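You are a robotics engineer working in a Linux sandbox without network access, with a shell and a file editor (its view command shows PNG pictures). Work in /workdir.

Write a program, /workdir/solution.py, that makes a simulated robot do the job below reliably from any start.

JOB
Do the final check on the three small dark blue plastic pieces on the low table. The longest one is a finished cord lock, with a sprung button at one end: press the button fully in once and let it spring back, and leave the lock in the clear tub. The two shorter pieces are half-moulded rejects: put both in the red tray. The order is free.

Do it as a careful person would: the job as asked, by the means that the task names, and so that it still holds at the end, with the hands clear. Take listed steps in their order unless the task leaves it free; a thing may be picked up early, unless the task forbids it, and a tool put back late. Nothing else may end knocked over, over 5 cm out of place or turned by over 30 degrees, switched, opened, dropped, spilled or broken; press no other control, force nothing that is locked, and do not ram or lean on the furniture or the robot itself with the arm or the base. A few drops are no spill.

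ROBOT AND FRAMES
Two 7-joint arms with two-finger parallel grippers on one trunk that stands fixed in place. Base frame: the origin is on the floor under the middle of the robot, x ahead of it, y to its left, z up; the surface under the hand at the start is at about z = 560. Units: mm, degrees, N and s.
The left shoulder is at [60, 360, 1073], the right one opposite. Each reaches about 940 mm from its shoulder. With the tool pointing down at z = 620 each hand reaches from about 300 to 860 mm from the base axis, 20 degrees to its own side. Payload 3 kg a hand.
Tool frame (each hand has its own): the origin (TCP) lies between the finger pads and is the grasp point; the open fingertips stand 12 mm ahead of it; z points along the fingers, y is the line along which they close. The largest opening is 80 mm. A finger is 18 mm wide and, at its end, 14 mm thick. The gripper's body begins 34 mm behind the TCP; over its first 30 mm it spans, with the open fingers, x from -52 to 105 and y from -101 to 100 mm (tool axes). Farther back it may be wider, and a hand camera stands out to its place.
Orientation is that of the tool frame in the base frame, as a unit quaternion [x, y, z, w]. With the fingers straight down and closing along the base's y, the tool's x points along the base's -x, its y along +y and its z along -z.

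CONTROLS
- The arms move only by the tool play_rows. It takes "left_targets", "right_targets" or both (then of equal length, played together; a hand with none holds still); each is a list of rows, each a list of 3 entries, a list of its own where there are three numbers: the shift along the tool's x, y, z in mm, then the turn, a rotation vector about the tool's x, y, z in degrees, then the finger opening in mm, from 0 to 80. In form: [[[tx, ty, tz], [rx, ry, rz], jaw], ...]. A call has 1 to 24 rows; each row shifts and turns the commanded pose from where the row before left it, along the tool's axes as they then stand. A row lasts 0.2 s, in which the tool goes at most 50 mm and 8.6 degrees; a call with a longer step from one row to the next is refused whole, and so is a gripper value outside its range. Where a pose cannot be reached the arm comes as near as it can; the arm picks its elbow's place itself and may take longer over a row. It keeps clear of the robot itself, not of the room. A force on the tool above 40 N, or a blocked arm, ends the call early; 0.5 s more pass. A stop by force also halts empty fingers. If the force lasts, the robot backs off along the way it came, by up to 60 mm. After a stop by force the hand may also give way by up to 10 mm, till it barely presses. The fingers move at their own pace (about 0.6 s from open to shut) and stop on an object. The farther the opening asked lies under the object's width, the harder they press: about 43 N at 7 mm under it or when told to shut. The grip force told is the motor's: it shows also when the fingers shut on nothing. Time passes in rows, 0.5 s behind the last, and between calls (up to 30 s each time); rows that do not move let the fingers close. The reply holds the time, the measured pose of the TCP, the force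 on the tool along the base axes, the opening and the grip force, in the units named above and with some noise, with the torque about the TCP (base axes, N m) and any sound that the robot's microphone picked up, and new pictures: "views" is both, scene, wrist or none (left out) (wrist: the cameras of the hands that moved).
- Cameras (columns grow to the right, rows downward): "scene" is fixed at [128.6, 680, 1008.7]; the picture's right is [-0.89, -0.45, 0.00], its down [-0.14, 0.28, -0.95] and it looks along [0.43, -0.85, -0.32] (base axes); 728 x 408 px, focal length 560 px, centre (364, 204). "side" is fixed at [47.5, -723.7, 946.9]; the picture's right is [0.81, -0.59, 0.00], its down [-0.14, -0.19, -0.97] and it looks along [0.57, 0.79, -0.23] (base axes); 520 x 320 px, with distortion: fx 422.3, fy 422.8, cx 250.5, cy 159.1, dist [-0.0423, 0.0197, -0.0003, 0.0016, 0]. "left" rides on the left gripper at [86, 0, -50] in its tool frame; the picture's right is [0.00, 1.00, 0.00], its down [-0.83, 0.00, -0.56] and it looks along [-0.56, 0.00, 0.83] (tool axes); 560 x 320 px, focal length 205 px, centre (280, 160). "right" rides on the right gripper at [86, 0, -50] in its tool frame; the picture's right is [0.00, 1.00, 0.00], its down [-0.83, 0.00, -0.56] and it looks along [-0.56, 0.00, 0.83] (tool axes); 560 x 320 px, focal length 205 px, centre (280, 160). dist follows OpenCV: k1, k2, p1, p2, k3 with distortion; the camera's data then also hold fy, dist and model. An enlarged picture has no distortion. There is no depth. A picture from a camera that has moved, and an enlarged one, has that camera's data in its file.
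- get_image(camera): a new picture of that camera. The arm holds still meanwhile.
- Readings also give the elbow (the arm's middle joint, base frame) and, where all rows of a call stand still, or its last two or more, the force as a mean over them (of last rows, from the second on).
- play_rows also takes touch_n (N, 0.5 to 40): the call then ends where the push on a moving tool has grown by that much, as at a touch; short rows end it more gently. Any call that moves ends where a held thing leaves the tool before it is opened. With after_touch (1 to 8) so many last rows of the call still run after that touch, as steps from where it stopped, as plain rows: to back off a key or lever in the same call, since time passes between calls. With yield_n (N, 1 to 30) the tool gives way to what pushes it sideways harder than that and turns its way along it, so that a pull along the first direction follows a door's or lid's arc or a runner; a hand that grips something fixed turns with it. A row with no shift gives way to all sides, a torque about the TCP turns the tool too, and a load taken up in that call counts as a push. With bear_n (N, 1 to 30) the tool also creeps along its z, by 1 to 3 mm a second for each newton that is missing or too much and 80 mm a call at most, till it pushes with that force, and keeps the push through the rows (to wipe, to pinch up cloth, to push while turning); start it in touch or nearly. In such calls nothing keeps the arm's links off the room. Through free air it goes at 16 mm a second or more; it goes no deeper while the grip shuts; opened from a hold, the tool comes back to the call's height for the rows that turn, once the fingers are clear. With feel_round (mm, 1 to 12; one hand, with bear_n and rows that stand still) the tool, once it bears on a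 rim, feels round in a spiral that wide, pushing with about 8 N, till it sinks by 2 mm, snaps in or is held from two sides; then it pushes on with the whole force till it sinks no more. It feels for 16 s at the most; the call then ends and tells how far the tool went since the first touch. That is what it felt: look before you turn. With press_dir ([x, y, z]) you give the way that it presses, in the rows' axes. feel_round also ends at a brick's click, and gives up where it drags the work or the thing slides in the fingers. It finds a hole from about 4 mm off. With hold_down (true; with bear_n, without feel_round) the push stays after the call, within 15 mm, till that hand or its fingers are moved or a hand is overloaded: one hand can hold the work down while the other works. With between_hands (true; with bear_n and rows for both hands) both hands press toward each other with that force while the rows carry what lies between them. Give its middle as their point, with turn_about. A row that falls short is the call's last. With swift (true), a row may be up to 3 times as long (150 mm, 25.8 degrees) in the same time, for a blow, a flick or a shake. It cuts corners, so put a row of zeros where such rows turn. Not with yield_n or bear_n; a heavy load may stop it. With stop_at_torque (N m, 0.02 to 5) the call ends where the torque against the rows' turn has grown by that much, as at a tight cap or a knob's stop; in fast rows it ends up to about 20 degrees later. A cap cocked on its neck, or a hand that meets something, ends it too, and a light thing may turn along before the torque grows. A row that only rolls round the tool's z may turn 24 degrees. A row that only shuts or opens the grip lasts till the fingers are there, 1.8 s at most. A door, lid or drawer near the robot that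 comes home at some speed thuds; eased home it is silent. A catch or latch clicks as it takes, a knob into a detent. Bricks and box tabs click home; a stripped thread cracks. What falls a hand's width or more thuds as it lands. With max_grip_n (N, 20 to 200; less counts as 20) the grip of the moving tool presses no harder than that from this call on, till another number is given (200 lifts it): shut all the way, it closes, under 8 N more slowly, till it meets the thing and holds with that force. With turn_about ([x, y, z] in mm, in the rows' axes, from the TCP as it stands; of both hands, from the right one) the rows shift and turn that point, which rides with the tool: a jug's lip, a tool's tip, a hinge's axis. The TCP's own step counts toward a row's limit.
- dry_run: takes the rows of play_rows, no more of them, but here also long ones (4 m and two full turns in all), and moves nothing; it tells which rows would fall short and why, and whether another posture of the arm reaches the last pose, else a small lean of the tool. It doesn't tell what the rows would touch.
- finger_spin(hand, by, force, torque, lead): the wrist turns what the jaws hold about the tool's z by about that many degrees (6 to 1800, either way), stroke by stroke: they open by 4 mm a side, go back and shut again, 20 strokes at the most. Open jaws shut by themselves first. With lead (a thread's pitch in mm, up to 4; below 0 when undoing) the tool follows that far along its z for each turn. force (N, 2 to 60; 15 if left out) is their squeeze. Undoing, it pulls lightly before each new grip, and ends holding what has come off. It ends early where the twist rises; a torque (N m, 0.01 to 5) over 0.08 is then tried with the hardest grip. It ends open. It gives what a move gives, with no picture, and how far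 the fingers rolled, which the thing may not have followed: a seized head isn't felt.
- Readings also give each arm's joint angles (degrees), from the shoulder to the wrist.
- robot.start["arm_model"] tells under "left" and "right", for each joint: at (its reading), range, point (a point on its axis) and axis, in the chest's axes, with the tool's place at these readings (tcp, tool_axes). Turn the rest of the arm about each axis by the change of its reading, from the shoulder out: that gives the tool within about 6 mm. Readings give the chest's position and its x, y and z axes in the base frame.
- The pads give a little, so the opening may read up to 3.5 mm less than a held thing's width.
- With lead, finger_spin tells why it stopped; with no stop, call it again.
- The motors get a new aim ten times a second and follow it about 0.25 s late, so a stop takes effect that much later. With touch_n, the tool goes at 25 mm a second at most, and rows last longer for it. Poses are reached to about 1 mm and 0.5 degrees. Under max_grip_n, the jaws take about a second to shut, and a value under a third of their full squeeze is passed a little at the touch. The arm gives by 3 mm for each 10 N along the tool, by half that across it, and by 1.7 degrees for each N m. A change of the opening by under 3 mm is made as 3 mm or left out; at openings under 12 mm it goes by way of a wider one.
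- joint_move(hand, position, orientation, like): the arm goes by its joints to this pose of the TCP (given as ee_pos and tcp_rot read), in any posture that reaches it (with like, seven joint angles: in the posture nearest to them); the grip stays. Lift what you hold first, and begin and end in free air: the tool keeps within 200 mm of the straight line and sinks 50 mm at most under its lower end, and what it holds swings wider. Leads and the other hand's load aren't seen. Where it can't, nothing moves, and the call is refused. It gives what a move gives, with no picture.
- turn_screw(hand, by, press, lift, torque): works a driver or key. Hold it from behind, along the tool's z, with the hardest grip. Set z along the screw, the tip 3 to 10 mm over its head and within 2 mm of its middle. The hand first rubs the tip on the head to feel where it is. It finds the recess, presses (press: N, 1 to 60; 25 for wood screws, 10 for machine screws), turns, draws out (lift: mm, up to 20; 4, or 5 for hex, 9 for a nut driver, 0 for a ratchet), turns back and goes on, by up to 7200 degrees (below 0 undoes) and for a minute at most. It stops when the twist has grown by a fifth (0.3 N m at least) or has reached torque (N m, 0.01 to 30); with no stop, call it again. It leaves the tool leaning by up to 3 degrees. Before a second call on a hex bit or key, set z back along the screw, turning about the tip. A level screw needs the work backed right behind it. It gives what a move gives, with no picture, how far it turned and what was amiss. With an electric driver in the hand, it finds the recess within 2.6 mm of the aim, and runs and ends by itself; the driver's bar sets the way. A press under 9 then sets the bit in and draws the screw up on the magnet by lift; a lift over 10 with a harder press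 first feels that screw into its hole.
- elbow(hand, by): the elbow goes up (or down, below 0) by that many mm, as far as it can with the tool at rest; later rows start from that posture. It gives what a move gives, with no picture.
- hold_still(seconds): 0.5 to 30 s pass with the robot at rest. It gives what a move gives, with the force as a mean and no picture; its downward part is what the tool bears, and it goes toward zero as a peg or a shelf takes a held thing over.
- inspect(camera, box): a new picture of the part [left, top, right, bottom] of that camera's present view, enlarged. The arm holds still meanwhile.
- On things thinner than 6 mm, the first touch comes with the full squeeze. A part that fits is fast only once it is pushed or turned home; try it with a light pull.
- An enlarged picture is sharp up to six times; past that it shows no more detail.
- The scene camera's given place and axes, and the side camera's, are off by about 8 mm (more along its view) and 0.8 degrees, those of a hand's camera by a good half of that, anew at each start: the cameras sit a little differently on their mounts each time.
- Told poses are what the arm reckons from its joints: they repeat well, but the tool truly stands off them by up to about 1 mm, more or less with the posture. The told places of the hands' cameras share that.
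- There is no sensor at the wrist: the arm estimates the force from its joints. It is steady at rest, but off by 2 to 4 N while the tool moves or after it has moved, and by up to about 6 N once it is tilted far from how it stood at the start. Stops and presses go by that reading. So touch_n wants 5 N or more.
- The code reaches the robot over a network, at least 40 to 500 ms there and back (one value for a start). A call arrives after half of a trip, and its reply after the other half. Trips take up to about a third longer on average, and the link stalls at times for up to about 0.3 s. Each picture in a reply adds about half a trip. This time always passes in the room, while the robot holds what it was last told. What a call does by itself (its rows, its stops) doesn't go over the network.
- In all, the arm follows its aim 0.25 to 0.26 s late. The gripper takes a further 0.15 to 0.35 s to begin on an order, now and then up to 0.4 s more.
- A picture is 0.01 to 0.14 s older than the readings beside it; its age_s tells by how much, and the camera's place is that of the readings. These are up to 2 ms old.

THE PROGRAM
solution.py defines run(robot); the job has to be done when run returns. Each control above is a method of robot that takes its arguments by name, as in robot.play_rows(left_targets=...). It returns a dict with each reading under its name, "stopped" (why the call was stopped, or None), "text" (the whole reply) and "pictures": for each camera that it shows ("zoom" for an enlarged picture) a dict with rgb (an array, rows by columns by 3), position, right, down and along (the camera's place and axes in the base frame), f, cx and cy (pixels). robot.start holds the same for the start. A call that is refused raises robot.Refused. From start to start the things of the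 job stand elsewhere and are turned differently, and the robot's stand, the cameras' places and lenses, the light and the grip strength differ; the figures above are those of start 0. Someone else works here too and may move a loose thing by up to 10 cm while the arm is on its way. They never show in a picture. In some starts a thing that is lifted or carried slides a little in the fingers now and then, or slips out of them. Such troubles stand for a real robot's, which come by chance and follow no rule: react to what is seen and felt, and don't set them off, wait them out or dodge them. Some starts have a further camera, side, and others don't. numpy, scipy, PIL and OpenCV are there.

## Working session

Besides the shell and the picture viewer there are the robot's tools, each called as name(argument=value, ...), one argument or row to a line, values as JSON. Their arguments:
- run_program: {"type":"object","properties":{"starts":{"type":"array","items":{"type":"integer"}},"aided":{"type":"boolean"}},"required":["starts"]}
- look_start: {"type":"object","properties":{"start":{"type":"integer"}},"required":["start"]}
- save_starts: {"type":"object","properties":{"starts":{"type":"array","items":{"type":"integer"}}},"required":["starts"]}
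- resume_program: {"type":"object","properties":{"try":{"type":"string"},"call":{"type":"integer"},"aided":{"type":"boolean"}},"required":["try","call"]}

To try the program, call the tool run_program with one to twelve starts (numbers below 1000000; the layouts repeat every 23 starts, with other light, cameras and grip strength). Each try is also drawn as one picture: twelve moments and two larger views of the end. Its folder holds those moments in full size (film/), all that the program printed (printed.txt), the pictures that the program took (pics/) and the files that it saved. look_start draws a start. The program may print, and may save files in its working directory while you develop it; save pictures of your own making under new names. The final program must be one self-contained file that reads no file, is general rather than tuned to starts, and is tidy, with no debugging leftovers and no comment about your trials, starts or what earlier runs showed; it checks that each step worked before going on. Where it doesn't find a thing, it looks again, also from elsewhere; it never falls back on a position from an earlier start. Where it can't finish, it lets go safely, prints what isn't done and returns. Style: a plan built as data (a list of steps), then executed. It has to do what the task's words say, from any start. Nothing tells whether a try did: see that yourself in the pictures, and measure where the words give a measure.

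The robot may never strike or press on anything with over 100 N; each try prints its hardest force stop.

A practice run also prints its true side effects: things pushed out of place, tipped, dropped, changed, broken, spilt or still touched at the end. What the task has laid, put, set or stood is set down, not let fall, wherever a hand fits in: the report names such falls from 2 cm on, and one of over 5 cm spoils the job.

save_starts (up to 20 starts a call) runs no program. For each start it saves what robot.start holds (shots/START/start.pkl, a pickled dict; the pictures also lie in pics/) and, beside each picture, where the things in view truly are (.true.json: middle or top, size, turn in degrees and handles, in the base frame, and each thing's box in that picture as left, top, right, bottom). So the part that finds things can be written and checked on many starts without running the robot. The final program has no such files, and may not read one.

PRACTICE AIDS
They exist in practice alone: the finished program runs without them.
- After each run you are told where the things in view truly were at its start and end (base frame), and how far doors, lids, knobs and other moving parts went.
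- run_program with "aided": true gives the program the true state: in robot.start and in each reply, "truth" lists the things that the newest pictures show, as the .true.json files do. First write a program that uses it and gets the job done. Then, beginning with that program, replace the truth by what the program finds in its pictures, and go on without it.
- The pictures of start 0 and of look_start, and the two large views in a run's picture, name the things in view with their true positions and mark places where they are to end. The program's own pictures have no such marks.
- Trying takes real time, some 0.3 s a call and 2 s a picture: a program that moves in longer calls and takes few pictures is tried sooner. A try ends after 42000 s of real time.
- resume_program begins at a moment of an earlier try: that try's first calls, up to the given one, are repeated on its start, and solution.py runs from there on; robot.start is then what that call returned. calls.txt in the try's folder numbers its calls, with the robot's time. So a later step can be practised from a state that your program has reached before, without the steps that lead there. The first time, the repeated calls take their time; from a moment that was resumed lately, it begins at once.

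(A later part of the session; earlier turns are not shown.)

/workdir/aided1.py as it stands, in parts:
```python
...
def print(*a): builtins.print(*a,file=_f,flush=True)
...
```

View /workdir/runs/016_start900016/film.png

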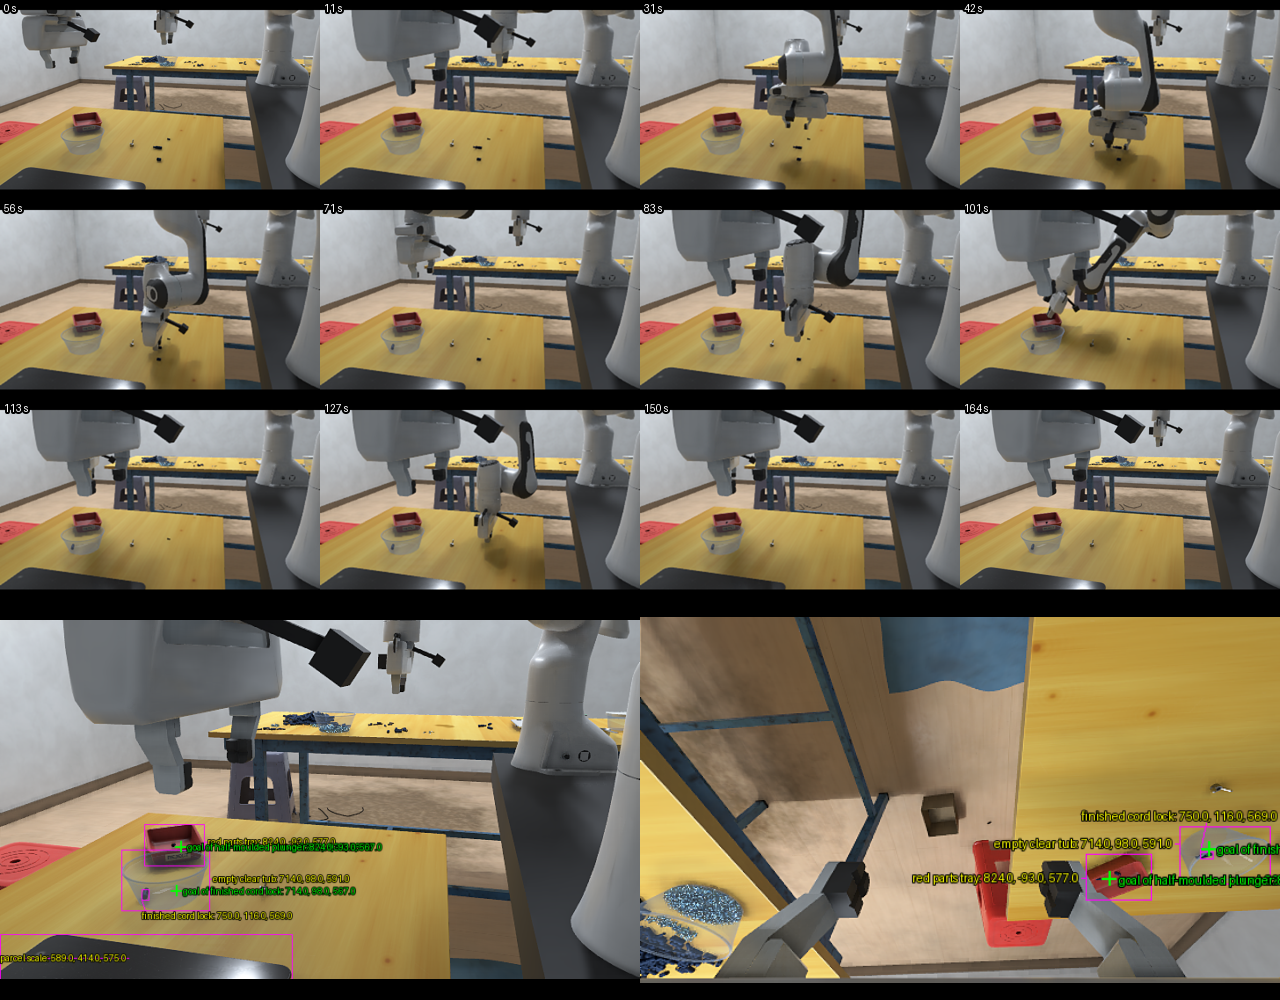

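```bash
cd /workdir && awk 'length>120{print FILENAME": "FNR": "length}' main.py; python -m pyflakes main.py 2>&1 | head; python - <<'E'
import ast,re,collections
src=open('main.py').read()
t=ast.parse(src)
names=set()
for n in ast.walk(t):
    if isinstance(n,(ast.FunctionDef,ast.ClassDef)): names.add(n.name)
    if isinstance(n,ast.Name) and isinstance(n.ctx,ast.Store) and n.id.isupper(): names.add(n.id)
    if isinstance(n,ast.Attribute) and isinstance(n.ctx,ast.Store): names.add(n.attr)
    if isinstance(n,ast.alias): names.add(n.asname or n.name)
for k in sorted(names):
    c=len(re.findall(r'\b'+re.escape(k)+r'\b',src))
    if c<2: print('once:',k)
for f in ast.walk(t):
    if isinstance(f,ast.FunctionDef):
        st={n.id for n in ast.walk(f) if isinstance(n,ast.Name) and isinstance(n.ctx,ast.Store)}|{a.arg for a in f.args.args}
        ld={n.id for n in ast.walk(f) if isinstance(n,ast.Name) and isinstance(n.ctx,ast.Load)}
        if st-ld-{'_','self'}: print(f.name, st-ld-{'_','self'})
E
grep -n -i -E "open\(|pickle|truth|start [0-9]|trial|debug|TODO" main.py; grep -n "" runs/016_start900016/dev.txt | sed -n '1,400p' | grep -E "FAULT|!!|put\(|recheck|look_into|search|pick_up|set_down|jaw|STOP|SOUND" | cut -c1-190
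```

```text
python3.13: No module named pyflakes
801:    def bring_into_the_open(self, piece):
872:            self.bring_into_the_open(lock)
2:   0.0 #  0   search(fn, everything)
41:  15.3 # 21 FAULT piece reject [-28.4   9.7]
68:  38.7 # 37     STOP stopped in row 9 (left hand): the force on the tool changed by as much as was asked; the commanded pose now lies on the row's line, as far along as the tool got [466.
72:  41.0 # 39   jaw 0.0 -> gap 25.9 F 35.2
73:  42.4 # 40   jaw 51.041569278586095 -> gap 50.8 F 0.0
90:  49.2 # 47 put(lock, 1)
91:  49.2 # 47   pick_up(P([466.4  26.9] yaw -178 L 31.3 w 9.8 fl 560.2))
107:  58.1 # 55       STOP stopped in row 9 (left hand): the force on the tool changed by as much as was asked; the commanded pose now lies on the row's line, as far along as the tool got [4
111:  60.4 # 57     jaw 0.0 -> gap 9.0 F 34.8
112:  60.4 # 57   set_down(tub)
118:  65.6 # 61       FAULT slip at [656.6  86.  659.9]
119:  66.9 # 62       jaw 22.0 -> gap 22.0 F 0.0
120:  68.3 # 63       jaw 0.0 -> gap 0.0 F 27.2
121:  68.3 # 63       !! carry_to Trouble('the piece slipped out of the fingers')
122:  68.3 # 63     !! set_down Trouble('the piece slipped out of the fingers')
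123:  68.3 # 63   !! put Trouble('the piece slipped out of the fingers')
124:  68.3 # 63 put(lock, 1)
125:  68.3 # 63   search(fn, the lock)
141:  70.0 # 70 put(reject, 1)
142:  70.0 # 70   search(fn, the reject)
154:  73.7 # 75   pick_up(P([436.4 106.6] yaw 184 L 13.3 w 9.4 fl 560.2))
172:  90.9 # 84       STOP stopped in row 9 (right hand): the force on the tool changed by as much as was asked; the commanded pose now lies on the row's line, as far along as the tool got [
176:  93.2 # 86     jaw 0.0 -> gap 9.1 F 34.9
177:  93.2 # 86   set_down(tray)
194: 108.8 # 98     jaw 21.0 -> gap 21.0 F 0.0
196: 110.8 # 99   look_into(tray)
204: 112.7 #102 put(reject, 2)
205: 112.7 #102   pick_up(P([444.5 -51.9] yaw 185 L 10.9 w 7.3 fl 560.2))
221: 125.8 #110       STOP stopped in row 9 (right hand): the force on the tool changed by as much as was asked; the commanded pose now lies on the row's line, as far along as the tool got [
225: 128.1 #112     jaw 0.0 -> gap 6.6 F 35.1
226: 128.1 #112   set_down(tray)
232: 134.9 #116       FAULT slip at [ 786.1 -100.6  617.3]
233: 136.2 #117       jaw 22.0 -> gap 21.6 F 0.1
234: 137.6 #118       jaw 0.0 -> gap 0.0 F 28.0
235: 137.6 #118       !! carry_to Trouble('the piece slipped out of the fingers')
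236: 137.6 #118     !! set_down Trouble('the piece slipped out of the fingers')
237: 137.6 #118   !! put Trouble('the piece slipped out of the fingers')
239: 139.1 #119 put(reject, 2)
240: 139.1 #119   search(fn, the reject)
269: 147.5 #132 recheck(reject, 2)
270: 147.5 #132   look_into(tray)
278: 150.0 #135   put(reject, 2)
279: 150.0 #135 recheck(lock, 1)
280: 150.0 #135   look_into(tub)
290: 159.3 #139   put(lock, 1)
```

```bash
cd /workdir && cp main.py main_v4.py && cp main.py solution.py && md5sum solution.py main.py && python -c "print([s%23 for s in range(3013,3025)])"
```

```text
d4842b52bd44514a2b7df6b650121380  solution.py
d4842b52bd44514a2b7df6b650121380  main.py
[0, 1, 2, 3, 4, 5, 6, 7, 8, 9, 10, 11]
```

run_program(
  starts=[3013,3014,3015,3016,3017,3018,3019,3020,3021,3022,3023,3024],
)

```text
start 3013: the program ran to its end; ended at 217 s after 135 calls; force stops 0; side effects: none; picture: runs/017_start3013/film.png
truly, at the start (base frame, mm): finished cord lock middle [493.0, -19.0, 565.0], turned 92.0 degrees; empty clear tub middle [766.0, 78.0, 591.0], turned -69.0 degrees; half-moulded barrel middle [471.0, 60.0, 565.0], turned 92.0 degrees; red parts tray middle [815.0, -165.0, 577.0], turned 63.0 degrees; parcel scale middle [632.0, 365.0, 575.0], turned 92.0 degrees; wing nut middle [593.0, -16.0, 570.0], turned 92.0 degrees; parcel scale tare button middle [771.0, 456.0, 591.0], slid to -0.0 (shut 0.0, open 2.0)
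truly, at the end (base frame, mm): finished cord lock middle [739.0, 83.0, 569.0], turned 69.0 degrees; cord lock button middle [749.0, 79.0, 569.0], slid to -0.0 (shut 0.0, open 5.0); empty clear tub middle [766.0, 78.0, 591.0], turned -69.0 degrees; half-moulded barrel middle [798.0, -178.0, 569.0], turned 58.0 degrees; red parts tray middle [815.0, -165.0, 577.0], turned 63.0 degrees; half-moulded plunger middle [797.0, -205.0, 567.0], turned 149.0 degrees; parcel scale middle [632.0, 365.0, 575.0], turned 92.0 degrees
truly, parts that move: parcel scale tare button slides from 0 (shut) to 2 (open) mm: -0 at the start, -0 to -0 on the way, -0 at the end; cord lock button slides from 0 (shut) to 5 (open) mm: -0 at the start, -0 to 5 on the way, -0 at the end
The job is done.

start 3014: the program ran to its end; ended at 151 s after 129 calls; force stops 0; side effects: none; picture: runs/017_start3014/film.png
truly, at the start (base frame, mm): finished cord lock middle [458.0, -51.0, 565.0], turned 85.0 degrees; cord lock button middle [470.0, -52.0, 565.0], slid to -0.0 (shut 0.0, open 5.0); empty clear tub middle [727.0, 53.0, 591.0], turned 144.0 degrees; half-moulded barrel middle [446.0, 30.0, 565.0], turned 85.0 degrees; red parts tray middle [657.0, -163.0, 577.0], turned 175.0 degrees; half-moulded plunger middle [431.0, -129.0, 563.0], turned 85.0 degrees; parcel scale middle [644.0, 313.0, 575.0], turned 85.0 degrees; wing nut middle [558.0, -61.0, 570.0], turned 85.0 degrees; parcel scale tare button middle [794.0, 386.0, 591.0], slid to -0.0 (shut 0.0, open 2.0)
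truly, at the end (base frame, mm): finished cord lock middle [711.0, 68.0, 569.0], turned 45.0 degrees; cord lock button middle [719.0, 60.0, 569.0], slid to -0.0 (shut 0.0, open 5.0); empty clear tub middle [727.0, 53.0, 591.0], turned 144.0 degrees; red parts tray middle [657.0, -163.0, 577.0], turned 175.0 degrees; parcel scale middle [644.0, 313.0, 575.0], turned 85.0 degrees
truly, parts that move: cord lock button slides from 0 (shut) to 5 (open) mm: -0 at the start, -0 to 5 on the way, -0 at the end; parcel scale tare button slides from 0 (shut) to 2 (open) mm: -0 at the start, -0 to -0 on the way, -0 at the end
The job is done.

start 3015: the program ran to its end; ended at 148 s after 129 calls; force stops 0; side effects: none; picture: runs/017_start3015/film.png
truly, at the start (base frame, mm): finished cord lock middle [520.0, 14.0, 565.0], turned 94.0 degrees; cord lock button middle [531.0, 15.0, 565.0], slid to -0.0 (shut 0.0, open 5.0); empty clear tub middle [788.0, 108.0, 591.0], turned -175.0 degrees; half-moulded barrel middle [495.0, 93.0, 565.0], turned 94.0 degrees; red parts tray middle [721.0, -136.0, 577.0], turned 94.0 degrees; half-moulded plunger middle [505.0, -67.0, 563.0], turned 94.0 degrees; wing nut middle [620.0, 21.0, 570.0], turned 94.0 degrees; parcel scale middle [645.0, 403.0, 575.0], turned 94.0 degrees
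truly, at the end (base frame, mm): finished cord lock middle [762.0, 79.0, 569.0], turned 65.0 degrees; cord lock button middle [772.0, 74.0, 569.0], slid to -0.0 (shut 0.0, open 5.0); empty clear tub middle [787.0, 108.0, 591.0], turned -175.0 degrees; half-moulded barrel middle [746.0, -159.0, 569.0], turned 86.0 degrees; red parts tray middle [721.0, -136.0, 577.0], turned 94.0 degrees; half-moulded plunger middle [719.0, -136.0, 567.0], turned 107.0 degrees; parcel scale middle [645.0, 403.0, 575.0], turned 94.0 degrees
truly, parts that move: cord lock button slides from 0 (shut) to 5 (open) mm: -0 at the start, -0 to 5 on the way, -0 at the end; parcel scale tare button slides from 0 (shut) to 2 (open) mm: -0 at the start, -0 to -0 on the way, -0 at the end
The job is done.

start 3016: the program ran to its end; ended at 207 s after 171 calls; force stops 0; side effects: none; picture: runs/017_start3016/film.png
truly, at the start (base frame, mm): finished cord lock middle [461.0, 26.0, 565.0], turned 93.0 degrees; cord lock button middle [472.0, 27.0, 565.0], slid to -0.0 (shut 0.0, open 5.0); empty clear tub middle [714.0, 98.0, 591.0], turned -84.0 degrees; half-moulded barrel middle [436.0, 105.0, 565.0], turned 93.0 degrees; red parts tray middle [824.0, -93.0, 577.0], turned -51.0 degrees; half-moulded plunger middle [446.0, -55.0, 563.0], turned 93.0 degrees; parcel scale middle [589.0, 414.0, 575.0], turned 93.0 degrees; wing nut middle [561.0, 32.0, 570.0], turned 93.0 degrees; parcel scale tare button middle [726.0, 509.0, 591.0], slid to -0.0 (shut 0.0, open 2.0)
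truly, at the end (base frame, mm): finished cord lock middle [691.0, 94.0, 569.0], turned 88.0 degrees; cord lock button middle [702.0, 94.0, 569.0], slid to -0.0 (shut 0.0, open 5.0); empty clear tub middle [714.0, 98.0, 591.0], turned -84.0 degrees; half-moulded barrel middle [821.0, -77.0, 569.0], turned 129.0 degrees; red parts tray middle [824.0, -93.0, 577.0], turned -51.0 degrees; parcel scale middle [589.0, 414.0, 575.0], turned 93.0 degrees; parcel scale tare button middle [726.0, 509.0, 591.0], slid to -0.0 (shut 0.0, open 2.0)
truly, parts that move: cord lock button slides from 0 (shut) to 5 (open) mm: -0 at the start, -0 to 5 on the way, -0 at the end; parcel scale tare button slides from 0 (shut) to 2 (open) mm: -0 at the start, -0 to -0 on the way, -0 at the end
leave the cord lock in the tub: the lock is not seen in the tub
The job is done.

start 3017: the program ran to its end; ended at 179 s after 135 calls; force stops 0; side effects: none; picture: runs/017_start3017/film.png
truly, at the start (base frame, mm): finished cord lock middle [471.0, 82.0, 565.0], turned 96.0 degrees; cord lock button middle [483.0, 83.0, 565.0], slid to -0.0 (shut 0.0, open 5.0); empty clear tub middle [664.0, 204.0, 591.0], turned 1.0 degrees; half-moulded barrel middle [444.0, 160.0, 565.0], turned 96.0 degrees; red parts tray middle [603.0, -130.0, 577.0], turned 121.0 degrees; half-moulded plunger middle [459.0, 0.0, 563.0], turned 96.0 degrees; wing nut middle [571.0, 92.0, 570.0], turned 96.0 degrees; parcel scale middle [584.0, 475.0, 575.0], turned 96.0 degrees
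truly, at the end (base frame, mm): finished cord lock middle [635.0, 213.0, 569.0], turned 76.0 degrees; cord lock button middle [646.0, 211.0, 569.0], slid to -0.0 (shut 0.0, open 5.0); empty clear tub middle [664.0, 204.0, 591.0], turned 1.0 degrees; half-moulded barrel middle [586.0, -94.0, 569.0], turned 27.0 degrees; red parts tray middle [603.0, -130.0, 577.0], turned 121.0 degrees; half-moulded plunger middle [603.0, -131.0, 567.0], turned 50.0 degrees; parcel scale middle [584.0, 475.0, 575.0], turned 96.0 degrees; cord lock barrel middle [535.0, -855.0, 725.0], turned 8.0 degrees; cord lock barrel middle [502.0, -866.0, 725.0], turned 131.0 degrees
truly, parts that move: cord lock button slides from 0 (shut) to 5 (open) mm: -0 at the start, -0 to 5 on the way, -0 at the end; parcel scale tare button slides from 0 (shut) to 2 (open) mm: -0 at the start, -0 to -0 on the way, -0 at the end
The job is done.

start 3018: the program ran to its end; ended at 147 s after 129 calls; force stops 0; side effects: none; picture: runs/017_start3018/film.png
truly, at the start (base frame, mm): finished cord lock middle [500.0, -29.0, 565.0], turned 84.0 degrees; cord lock button middle [511.0, -30.0, 565.0], slid to -0.0 (shut 0.0, open 5.0); empty clear tub middle [701.0, 80.0, 591.0], turned 92.0 degrees; half-moulded barrel middle [488.0, 53.0, 565.0], turned 84.0 degrees; red parts tray middle [586.0, -250.0, 577.0], turned 20.0 degrees; parcel scale middle [689.0, 333.0, 575.0], turned 84.0 degrees; parcel scale tare button middle [839.0, 405.0, 591.0], slid to -0.0 (shut 0.0, open 2.0); wing nut middle [599.0, -39.0, 570.0], turned 84.0 degrees
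truly, at the end (base frame, mm): finished cord lock middle [663.0, 86.0, 569.0], turned -154.0 degrees; cord lock button middle [668.0, 75.0, 569.0], slid to -0.0 (shut 0.0, open 5.0); empty clear tub middle [701.0, 80.0, 591.0], turned 92.0 degrees; half-moulded barrel middle [549.0, -263.0, 569.0], turned 102.0 degrees; red parts tray middle [586.0, -250.0, 577.0], turned 20.0 degrees; half-moulded plunger middle [585.0, -252.0, 568.0], turned 104.0 degrees
truly, parts that move: cord lock button slides from 0 (shut) to 5 (open) mm: -0 at the start, -0 to 5 on the way, -0 at the end; parcel scale tare button slides from 0 (shut) to 2 (open) mm: -0 at the start, -0 to -0 on the way, -0 at the end
The job is done.

start 3019: the program ran to its end; ended at 197 s after 126 calls; force stops 0; side effects: none; picture: runs/017_start3019/film.png
truly, at the start (base frame, mm): finished cord lock middle [540.0, -42.0, 565.0], turned 85.0 degrees; cord lock button middle [551.0, -43.0, 565.0], slid to -0.0 (shut 0.0, open 5.0); empty clear tub middle [809.0, -26.0, 591.0], turned -104.0 degrees; half-moulded barrel middle [527.0, 39.0, 565.0], turned 85.0 degrees; red parts tray middle [705.0, -230.0, 577.0], turned 79.0 degrees; half-moulded plunger middle [514.0, -120.0, 563.0], turned 85.0 degrees; wing nut middle [640.0, -50.0, 570.0], turned 85.0 degrees; parcel scale middle [721.0, 324.0, 575.0], turned 85.0 degrees; parcel scale tare button middle [869.0, 400.0, 591.0], slid to -0.0 (shut 0.0, open 2.0)
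truly, at the end (base frame, mm): finished cord lock middle [804.0, -34.0, 569.0], turned 109.0 degrees; cord lock button middle [815.0, -30.0, 569.0], slid to -0.0 (shut 0.0, open 5.0); empty clear tub middle [809.0, -26.0, 591.0], turned -104.0 degrees; half-moulded barrel middle [710.0, -198.0, 569.0], turned 148.0 degrees; red parts tray middle [705.0, -230.0, 577.0], turned 79.0 degrees; half-moulded plunger middle [704.0, -232.0, 567.0], turned 101.0 degrees
truly, parts that move: cord lock button slides from 0 (shut) to 5 (open) mm: -0 at the start, -0 to 5 on the way, -0 at the end; parcel scale tare button slides from 0 (shut) to 2 (open) mm: -0 at the start, -0 to -0 on the way, -0 at the end
The job is done.

start 3020: the program ran to its end; ended at 220 s after 127 calls; force stops 0; side effects: none; picture: runs/017_start3020/film.png
truly, at the start (base frame, mm): finished cord lock middle [450.0, 73.0, 565.0], turned 95.0 degrees; cord lock button middle [461.0, 74.0, 565.0], slid to -0.0 (shut 0.0, open 5.0); empty clear tub middle [689.0, 148.0, 591.0], turned 171.0 degrees; half-moulded barrel middle [423.0, 151.0, 565.0], turned 95.0 degrees; red parts tray middle [759.0, -70.0, 577.0], turned -82.0 degrees; half-moulded plunger middle [438.0, -9.0, 563.0], turned 95.0 degrees; wing nut middle [550.0, 82.0, 570.0], turned 95.0 degrees; parcel scale middle [565.0, 465.0, 575.0], turned 95.0 degrees
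truly, at the end (base frame, mm): finished cord lock middle [662.0, 157.0, 569.0], turned 71.0 degrees; cord lock button middle [672.0, 153.0, 569.0], slid to -0.0 (shut 0.0, open 5.0); empty clear tub middle [689.0, 148.0, 591.0], turned 171.0 degrees; half-moulded barrel middle [754.0, -78.0, 569.0], turned 113.0 degrees; red parts tray middle [760.0, -69.0, 577.0], turned -82.0 degrees; half-moulded plunger middle [743.0, -43.0, 568.0], turned 113.0 degrees; parcel scale middle [565.0, 465.0, 575.0], turned 95.0 degrees; cord lock barrel middle [509.0, -865.0, 725.0], turned 8.0 degrees
truly, parts that move: cord lock button slides from 0 (shut) to 5 (open) mm: -0 at the start, -0 to 5 on the way, -0 at the end; parcel scale tare button slides from 0 (shut) to 2 (open) mm: -0 at the start, -0 to -0 on the way, -0 at the end
The job is done.

start 3021: the program ran to its end; ended at 192 s after 133 calls; force stops 0; side effects: none; picture: runs/017_start3021/film.png
truly, at the start (base frame, mm): finished cord lock middle [496.0, 37.0, 565.0], turned 97.0 degrees; cord lock button middle [508.0, 38.0, 565.0], slid to -0.0 (shut 0.0, open 5.0); empty clear tub middle [734.0, 174.0, 591.0], turned 61.0 degrees; half-moulded barrel middle [467.0, 114.0, 565.0], turned 97.0 degrees; red parts tray middle [770.0, -85.0, 577.0], turned 93.0 degrees; half-moulded plunger middle [486.0, -45.0, 563.0], turned 97.0 degrees; parcel scale middle [601.0, 432.0, 575.0], turned 97.0 degrees; wing nut middle [596.0, 48.0, 570.0], turned 97.0 degrees; parcel scale tare button middle [732.0, 535.0, 591.0], slid to -0.0 (shut 0.0, open 2.0)
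truly, at the end (base frame, mm): finished cord lock middle [710.0, 203.0, 569.0], turned -92.0 degrees; cord lock button middle [721.0, 202.0, 569.0], slid to -0.0 (shut 0.0, open 5.0); empty clear tub middle [734.0, 174.0, 591.0], turned 61.0 degrees; half-moulded barrel middle [759.0, -93.0, 569.0], turned 91.0 degrees; red parts tray middle [770.0, -85.0, 577.0], turned 93.0 degrees; half-moulded plunger middle [755.0, -58.0, 567.0], turned 112.0 degrees; parcel scale middle [601.0, 432.0, 575.0], turned 97.0 degrees
truly, parts that move: cord lock button slides from 0 (shut) to 5 (open) mm: -0 at the start, -0 to 5 on the way, -0 at the end; parcel scale tare button slides from 0 (shut) to 2 (open) mm: -0 at the start, -0 to -0 on the way, -0 at the end
The job is done.

start 3022: the program ran to its end; ended at 191 s after 156 calls; force stops 0; side effects: none; picture: runs/017_start3022/film.png
truly, at the start (base frame, mm): finished cord lock middle [505.0, 62.0, 565.0], turned 92.0 degrees; empty clear tub middle [577.0, 215.0, 591.0], turned 1.0 degrees; half-moulded barrel middle [483.0, 142.0, 565.0], turned 92.0 degrees; red parts tray middle [713.0, -123.0, 577.0], turned 176.0 degrees; wing nut middle [605.0, 65.0, 570.0], turned 92.0 degrees; parcel scale middle [645.0, 446.0, 575.0], turned 92.0 degrees
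truly, at the end (base frame, mm): finished cord lock middle [562.0, 199.0, 569.0], turned 138.0 degrees; cord lock button middle [569.0, 208.0, 569.0], slid to -0.0 (shut 0.0, open 5.0); empty clear tub middle [577.0, 215.0, 591.0], turned 1.0 degrees; half-moulded barrel middle [748.0, -128.0, 569.0], turned 90.0 degrees; red parts tray middle [713.0, -124.0, 577.0], turned 176.0 degrees; parcel scale middle [645.0, 446.0, 575.0], turned 92.0 degrees
truly, parts that move: cord lock button slides from 0 (shut) to 5 (open) mm: -0 at the start, -0 to 5 on the way, -0 at the end; parcel scale tare button slides from 0 (shut) to 2 (open) mm: -0 at the start, -0 to -0 on the way, -0 at the end
put the second reject in the tray: found no pose that the hand reaches and has room in
The job is done.

start 3023: the program ran to its end; ended at 174 s after 133 calls; force stops 0; side effects: none; picture: runs/017_start3023/film.png
truly, at the start (base frame, mm): finished cord lock middle [468.0, 58.0, 565.0], turned 92.0 degrees; cord lock button middle [479.0, 58.0, 565.0], slid to -0.0 (shut 0.0, open 5.0); empty clear tub middle [626.0, 193.0, 591.0], turned 97.0 degrees; half-moulded barrel middle [446.0, 137.0, 565.0], turned 92.0 degrees; red parts tray middle [706.0, -131.0, 577.0], turned 32.0 degrees; half-moulded plunger middle [450.0, -23.0, 563.0], turned 92.0 degrees; wing nut middle [568.0, 61.0, 570.0], turned 92.0 degrees; parcel scale middle [608.0, 442.0, 575.0], turned 92.0 degrees
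truly, at the end (base frame, mm): finished cord lock middle [597.0, 183.0, 569.0], turned -100.0 degrees; cord lock button middle [608.0, 181.0, 569.0], slid to -0.0 (shut 0.0, open 5.0); empty clear tub middle [626.0, 193.0, 591.0], turned 97.0 degrees; half-moulded barrel middle [734.0, -105.0, 569.0], turned 112.0 degrees; red parts tray middle [706.0, -131.0, 577.0], turned 32.0 degrees; half-moulded plunger middle [704.0, -128.0, 568.0], turned 112.0 degrees; parcel scale middle [608.0, 442.0, 575.0], turned 92.0 degrees
truly, parts that move: cord lock button slides from 0 (shut) to 5 (open) mm: -0 at the start, -0 to 5 on the way, -0 at the end; parcel scale tare button slides from 0 (shut) to 2 (open) mm: -0 at the start, -0 to -0 on the way, -0 at the end
The job is done.

start 3024: the program ran to its end; ended at 180 s after 134 calls; force stops 0; side effects: none; picture: runs/017_start3024/film.png
truly, at the start (base frame, mm): finished cord lock middle [453.0, 7.0, 565.0], turned 95.0 degrees; cord lock button middle [464.0, 8.0, 565.0], slid to -0.0 (shut 0.0, open 5.0); empty clear tub middle [693.0, 64.0, 591.0], turned -161.0 degrees; half-moulded barrel middle [426.0, 86.0, 565.0], turned 95.0 degrees; red parts tray middle [714.0, -137.0, 577.0], turned 52.0 degrees; half-moulded plunger middle [439.0, -74.0, 563.0], turned 95.0 degrees; parcel scale middle [572.0, 398.0, 575.0], turned 95.0 degrees; parcel scale tare button middle [707.0, 496.0, 591.0], slid to -0.0 (shut 0.0, open 2.0); wing nut middle [552.0, 15.0, 570.0], turned 95.0 degrees
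truly, at the end (base frame, mm): finished cord lock middle [666.0, 55.0, 569.0], turned 104.0 degrees; cord lock button middle [677.0, 58.0, 569.0], slid to -0.0 (shut 0.0, open 5.0); empty clear tub middle [693.0, 64.0, 591.0], turned -161.0 degrees; half-moulded barrel middle [711.0, -139.0, 569.0], turned 110.0 degrees; red parts tray middle [714.0, -137.0, 577.0], turned 52.0 degrees; half-moulded plunger middle [734.0, -111.0, 568.0], turned 155.0 degrees; parcel scale middle [572.0, 398.0, 575.0], turned 95.0 degrees; parcel scale tare button middle [707.0, 496.0, 591.0], slid to -0.0 (shut 0.0, open 2.0)
truly, parts that move: cord lock button slides from 0 (shut) to 5 (open) mm: -0 at the start, -0 to 5 on the way, -0 at the end; parcel scale tare button slides from 0 (shut) to 2 (open) mm: -0 at the start, -0 to -0 on the way, -0 at the end
The job is done.
```

```bash
cd /workdir && ls runs/017_start3016 runs/017_start3016/pics | head -80; sed -n 55,110p runs/017_start3016/calls.txt | cut -c1-170
```

```text
runs/017_start3016:
calls.txt
film
film.png
pics
printed.txt
solution.py

runs/017_start3016/pics:
000_left.json
000_left.png
000_right.json
000_right.png
000_scene.json
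000_scene.png
000_side.json
000_side.png
003_right.json
003_right.png
004_zoom.json
004_zoom.png
007_zoom.json
007_zoom.png
010_zoom.json
010_zoom.png
012_right.json
012_right.png
013_zoom.json
013_zoom.png
014_zoom.json
014_zoom.png
015_zoom.json
015_zoom.png
016_zoom.json
016_zoom.png
017_zoom.json
017_zoom.png
018_zoom.json
018_zoom.png
019_zoom.json
019_zoom.png
022_right.json
022_right.png
026_left.json
026_left.png
027_zoom.json
027_zoom.png
030_zoom.json
030_zoom.png
032_zoom.json
032_zoom.png
036_left.json
036_left.png
037_zoom.json
037_zoom.png
051_left.json
051_left.png
052_zoom.json
052_zoom.png
057_left.json
057_left.png
058_zoom.json
058_zoom.png
072_left.json
072_left.png
084_left.json
084_left.png
085_zoom.json
085_zoom.png
088_left.json
088_left.png
089_zoom.json
089_zoom.png
090_zoom.json
090_zoom.png
091_zoom.json
091_zoom.png
092_zoom.json
092_zoom.png
093_zoom.json
55 68.3 s play_rows
56 68.7 s dry_run
57 70.5 s play_rows
58 72.6 s play_rows
59 74.8 s play_rows
60 75.0 s get_image
61 75.7 s dry_run
62 76.7 s play_rows
63 77.6 s play_rows
64 78.5 s play_rows
65 82.0 s play_rows
66 84.2 s play_rows
67 85.5 s play_rows
68 87.0 s play_rows
69 88.5 s play_rows
70 88.8 s get_image
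71 89.5 s inspect
72 91.7 s play_rows
73 91.9 s get_image
74 92.5 s inspect
75 93.0 s inspect
76 93.3 s inspect
77 93.7 s inspect
78 94.0 s inspect
79 94.4 s inspect
80 96.8 s play_rows
81 97.1 s get_image
82 97.5 s inspect
83 97.9 s inspect
84 98.3 s inspect
85 98.7 s inspect
86 99.1 s inspect
87 99.5 s inspect
88 99.8 s inspect
89 102.4 s play_rows
90 102.6 s dry_run
91 106.6 s play_rows
92 106.8 s get_image
93 107.2 s inspect
94 107.6 s dry_run
95 108.6 s play_rows
96 112.3 s play_rows
97 114.7 s play_rows
98 115.6 s play_rows
99 117.3 s play_rows
100 117.8 s dry_run
101 119.1 s play_rows
102 122.1 s play_rows
103 125.1 s play_rows
104 125.3 s get_image
105 126.0 s dry_run
106 127.0 s play_rows
107 127.9 s play_rows
108 128.9 s play_rows
109 130.9 s play_rows
110 132.8 s play_rows
```

View /workdir/runs/017_start3022/film.png

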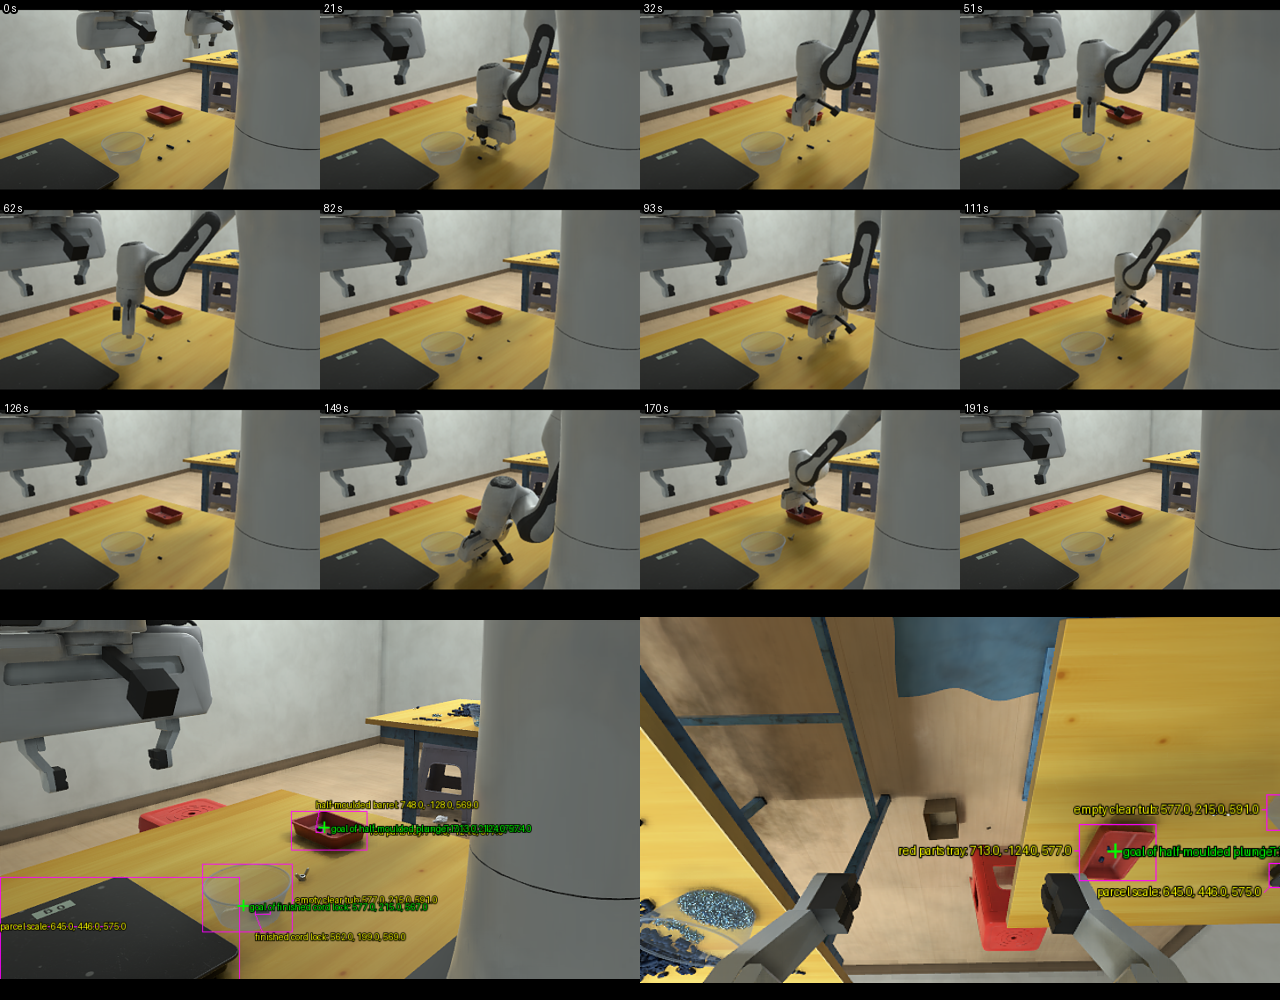

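```bash
cd /workdir && cat main.py dev_tail.py > solution.py
```

```text
(no output)
```

run_program(
  starts=[3016,3022],
  aided=true,
)

```text
start 3016: the program ran to its end; ended at 209 s after 173 calls; force stops 0; side effects: none; picture: runs/018_start3016/film.png
truly, at the start (base frame, mm): finished cord lock middle [461.0, 26.0, 565.0], turned 93.0 degrees; cord lock button middle [472.0, 27.0, 565.0], slid to -0.0 (shut 0.0, open 5.0); empty clear tub middle [714.0, 98.0, 591.0], turned -84.0 degrees; half-moulded barrel middle [436.0, 105.0, 565.0], turned 93.0 degrees; red parts tray middle [824.0, -93.0, 577.0], turned -51.0 degrees; half-moulded plunger middle [446.0, -55.0, 563.0], turned 93.0 degrees; parcel scale middle [589.0, 414.0, 575.0], turned 93.0 degrees; wing nut middle [561.0, 32.0, 570.0], turned 93.0 degrees; parcel scale tare button middle [726.0, 509.0, 591.0], slid to -0.0 (shut 0.0, open 2.0)
truly, at the end (base frame, mm): finished cord lock middle [696.0, 94.0, 569.0], turned 87.0 degrees; cord lock button middle [708.0, 94.0, 569.0], slid to -0.0 (shut 0.0, open 5.0); empty clear tub middle [714.0, 98.0, 591.0], turned -84.0 degrees; half-moulded barrel middle [820.0, -79.0, 569.0], turned 129.0 degrees; red parts tray middle [824.0, -93.0, 577.0], turned -51.0 degrees; parcel scale middle [589.0, 414.0, 575.0], turned 93.0 degrees; parcel scale tare button middle [726.0, 509.0, 591.0], slid to -0.0 (shut 0.0, open 2.0)
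truly, parts that move: cord lock button slides from 0 (shut) to 5 (open) mm: -0 at the start, -0 to 5 on the way, -0 at the end; parcel scale tare button slides from 0 (shut) to 2 (open) mm: -0 at the start, -0 to -0 on the way, -0 at the end
leave the cord lock in the tub: the lock is not seen in the tub
The job is done.
t=209 calls=173 pics=76 cpu=9

start 3022: the program ran to its end; ended at 180 s after 133 calls; force stops 0; side effects: none; picture: runs/018_start3022/film.png
truly, at the start (base frame, mm): finished cord lock middle [505.0, 62.0, 565.0], turned 92.0 degrees; empty clear tub middle [577.0, 215.0, 591.0], turned 1.0 degrees; half-moulded barrel middle [483.0, 142.0, 565.0], turned 92.0 degrees; red parts tray middle [713.0, -123.0, 577.0], turned 176.0 degrees; wing nut middle [605.0, 65.0, 570.0], turned 92.0 degrees; parcel scale middle [645.0, 446.0, 575.0], turned 92.0 degrees
truly, at the end (base frame, mm): finished cord lock middle [558.0, 195.0, 569.0], turned 138.0 degrees; cord lock button middle [565.0, 204.0, 569.0], slid to -0.0 (shut 0.0, open 5.0); empty clear tub middle [577.0, 215.0, 591.0], turned 1.0 degrees; half-moulded barrel middle [666.0, -120.0, 569.0], turned 90.0 degrees; red parts tray middle [713.0, -123.0, 577.0], turned 176.0 degrees; parcel scale middle [645.0, 446.0, 575.0], turned 92.0 degrees
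truly, parts that move: cord lock button slides from 0 (shut) to 5 (open) mm: -0 at the start, -0 to 5 on the way, -0 at the end; parcel scale tare button slides from 0 (shut) to 2 (open) mm: -0 at the start, -0 to -0 on the way, -0 at the end
The job is done.
t=180 calls=133 pics=39 cpu=6
```

```bash
cd /workdir && cp main.py solution.py; cat vs.py; echo; grep -n -B30 -A45 "!!" runs/018_start3016/dev.txt | cut -c1-260 | head -120
```

```text
# montage of logged views: vs.py out ncols run:idx,idx ...
import sys,pickle,glob
from PIL import Image, ImageDraw
out=sys.argv[1]; nc=int(sys.argv[2]); ims=[]
for a in sys.argv[3:]:
    d,ix=a.split(':'); L=pickle.load(open('runs/'+d+'/views.pkl','rb'))
    for k in ix.split(','):
        i=Image.fromarray(L[int(k)]['pic']['rgb']); ImageDraw.Draw(i).text((3,3),d+' '+k,fill=(255,0,255)); ims.append(i)
W=560;H=320
im=Image.new('RGB',(W*nc,H*((len(ims)+nc-1)//nc)))
for k,i in enumerate(ims): im.paste(i,(k%nc*W,k//nc*H))
im.save(out)

104-  66.8 # 54       move(left, [462.9  25.5 573.    2.    0. ]) -> None
105-  66.8 # 54     -> P([462.9  25.5] yaw -178 L 31.0 w 9.8 fl 560.0)
106-  68.3 # 55     jaw 0.0 -> gap 9.0 F 40.2
107-  68.3 # 55   set_down(tub)
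108-  68.3 # 56     choose(arr(23716, 7), fn) -> [[695.   96.  591.5  -1.9   0. ], 21.0]
109-  68.3 # 56     carry_to([695.   96.  591.5  -1.9   0. ])
110-  70.5 # 57       move(left, [463.1  25.3 660.    1.7   0.5]) -> None
111-  72.6 # 58       move(left, [579.   60.6 660.   -0.1   0.2]) -> None
112-  74.7 # 59       move(left, [695.   96.  660.   -1.9   0. ]) -> None
113-  74.7 # 59     sight(tub)
114-  74.7 # 60       view 23 left f=205
115-  74.7 # 60       find_tub(V, 560.0) -> [713.  96.   0.]
116-  74.7 # 60       find_tray(V, 560.0) -> [822.9 -96.8 128.9]
117-  74.7 # 60       find_spots(V, S) -> [[803.  -42.9], [808.3 -38.7], [790.6 -52.4], [785.7 321.3], [792.3 -49.2], [ 900.  -124.1], [783.1 -55.9], [779.4 -66.6], [781.9 -28.4]]
118-  74.7 # 61     choose(arr(23716, 7), fn) -> [[692.   96.  591.5  -2.    0. ], 20.6]
119-  74.7 # 61     carry_to([692.   96.  591.5  -2.    0. ])
120-  76.6 # 62       move(left, [695.4  96.4 659.7  -1.7  -0.1]) -> None
121-  77.5 # 63       move(left, [693.7  96.2 659.7  -1.9  -0.1]) -> None
122-  78.5 # 64       move(left, [692.   96.  659.7  -2.    0. ]) -> None
123-  84.0 # 66     lower(left, [692.   96.  591.5  -2.    0. ]) -> False
124-  85.3 # 67     jaw 20.6 -> gap 20.8 F 0.1
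125-  86.9 # 68     move(left, [691.6  97.  650.1  -1.8   0.1]) -> None
126-  86.9 # 68   look_into(tub)
127-  88.4 # 69     move(left, [731.5  88.5 780.  -22.    0. ]) -> None
128-  88.4 # 70     view 24 left f=205
129-  88.4 # 70     find_tub(V, 560.0) -> [713.  96.   0.]
130-  88.4 # 70     find_tray(V, 560.0) -> [821.7 -96.6 128.7]
131-  88.4 # 70     find_spots(V, S) -> [[697.1  94.9], [ 833.  -159.4], [781.  316.8], [ 850.  -149.4], [ 867.3 -135.1], [775.1 364.3], [780.3 -45.3], [767.  -57.6], [ 659.9 -351.5], [793.5 -34.4], [716.1 299.1], [774.8 -51. ], [731.7 300.4]]
132-  88.4 # 71     view 25 left f=1234
133-  88.4 # 71     find_pieces(V, S) -> []
134:  88.4 # 71   !! put Trouble('the lock is not seen in the tub')
135-  88.4 # 71 put(lock, 1)
136-  88.4 # 71   search(fn, the lock)
137-  91.4 # 72     move(left, [620. 100. 840.   0.   0.]) -> None
138-  91.4 # 73     view 26 left f=205
139-  91.4 # 73     find_tub(V, 560.0) -> [711.5  94.5   0. ]
140-  91.4 # 73     find_tray(V, 560.0) -> [823.1 -98.7 128.4]
141-  91.4 # 73     find_spots(V, S) -> [[697.7  92.7], [558.4  29.6], [ 831.7 -158.2], [ 877.5 -124.4], [554.6  35.8], [783.8 -44.9], [ 668.3 -354. ], [561.9  36.1]]
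142-  91.4 # 74     view 27 left f=1234
143-  91.4 # 74     find_pieces(V, S) -> [P([697.2  93.3] yaw 350 L 31.5 w 11.0 fl 564.0)]
144-  91.4 # 75     view 28 left f=1234
145-  91.4 # 75     find_pieces(V, S) -> []
146-  91.4 # 76     view 29 left f=1234
147-  91.4 # 76     find_pieces(V, S) -> []
148-  91.4 # 77     view 30 left f=1234
149-  91.4 # 77     find_pieces(V, S) -> []
150-  91.4 # 78     view 31 left f=1234
151-  91.4 # 78     find_pieces(V, S) -> []
152-  91.4 # 79     view 32 left f=1234
153-  91.4 # 79     find_pieces(V, S) -> []
154-  91.4 # 79 put(reject, 1)
155-  91.4 # 79   search(fn, the reject)
156-  97.3 # 80     move(left, [380. 260. 780.   0.   0.]) -> None
157-  97.3 # 81     view 33 left f=205
158-  97.3 # 81     find_tub(V, 560.0) -> None
159-  97.3 # 81     find_tray(V, 560.0) -> None
160-  97.3 # 81     find_spots(V, S) -> [[432.1 104.7], [440.4 -54.4], [702.2  88.2], [552.2  33.9], [797.3 417.7], [798.7 316. ], [561.4  15.2], [421.3 401. ], [426.6 392.5], [418. 427.], [416.8 420.6]]
161-  97.3 # 82     view 34 left f=1234
162-  97.3 # 82     find_pieces(V, S) -> [P([434.5 102.2] yaw 182 L 13.4 w 9.7 fl 560.0)]
163-  97.3 # 83     view 35 left f=1234
164-  97.3 # 83     find_pieces(V, S) -> [P([442.1 -58.8] yaw 186 L 11.0 w 7.5 fl 560.0)]
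165-  97.3 # 84     view 36 left f=1234
166-  97.3 # 84     find_pieces(V, S) -> []
167-  97.3 # 85     view 37 left f=1234
168-  97.3 # 85     find_pieces(V, S) -> []
169-  97.3 # 86     view 38 left f=1234
170-  97.3 # 86     find_pieces(V, S) -> []
171-  97.3 # 87     view 39 left f=1234
172-  97.3 # 87     find_pieces(V, S) -> []
173-  97.3 # 88     view 40 left f=1234
174-  97.3 # 88     find_pieces(V, S) -> []
175-  97.3 # 89     view 41 left f=1234
176-  97.3 # 89     find_pieces(V, S) -> []
177-  97.3 # 90     view 42 left f=1234
178-  97.3 # 90     find_pieces(V, S) -> []
179-  97.3 # 90   pick_up(P([434.5 102.2] yaw 182 L 13.4 w 9.7 fl 560.0))
```

```bash
cd /workdir && grep -n -B25 -A55 "!! choose" runs/018_start3022/dev.txt | cut -c1-260 | head -120
```

```text
(no output)
```

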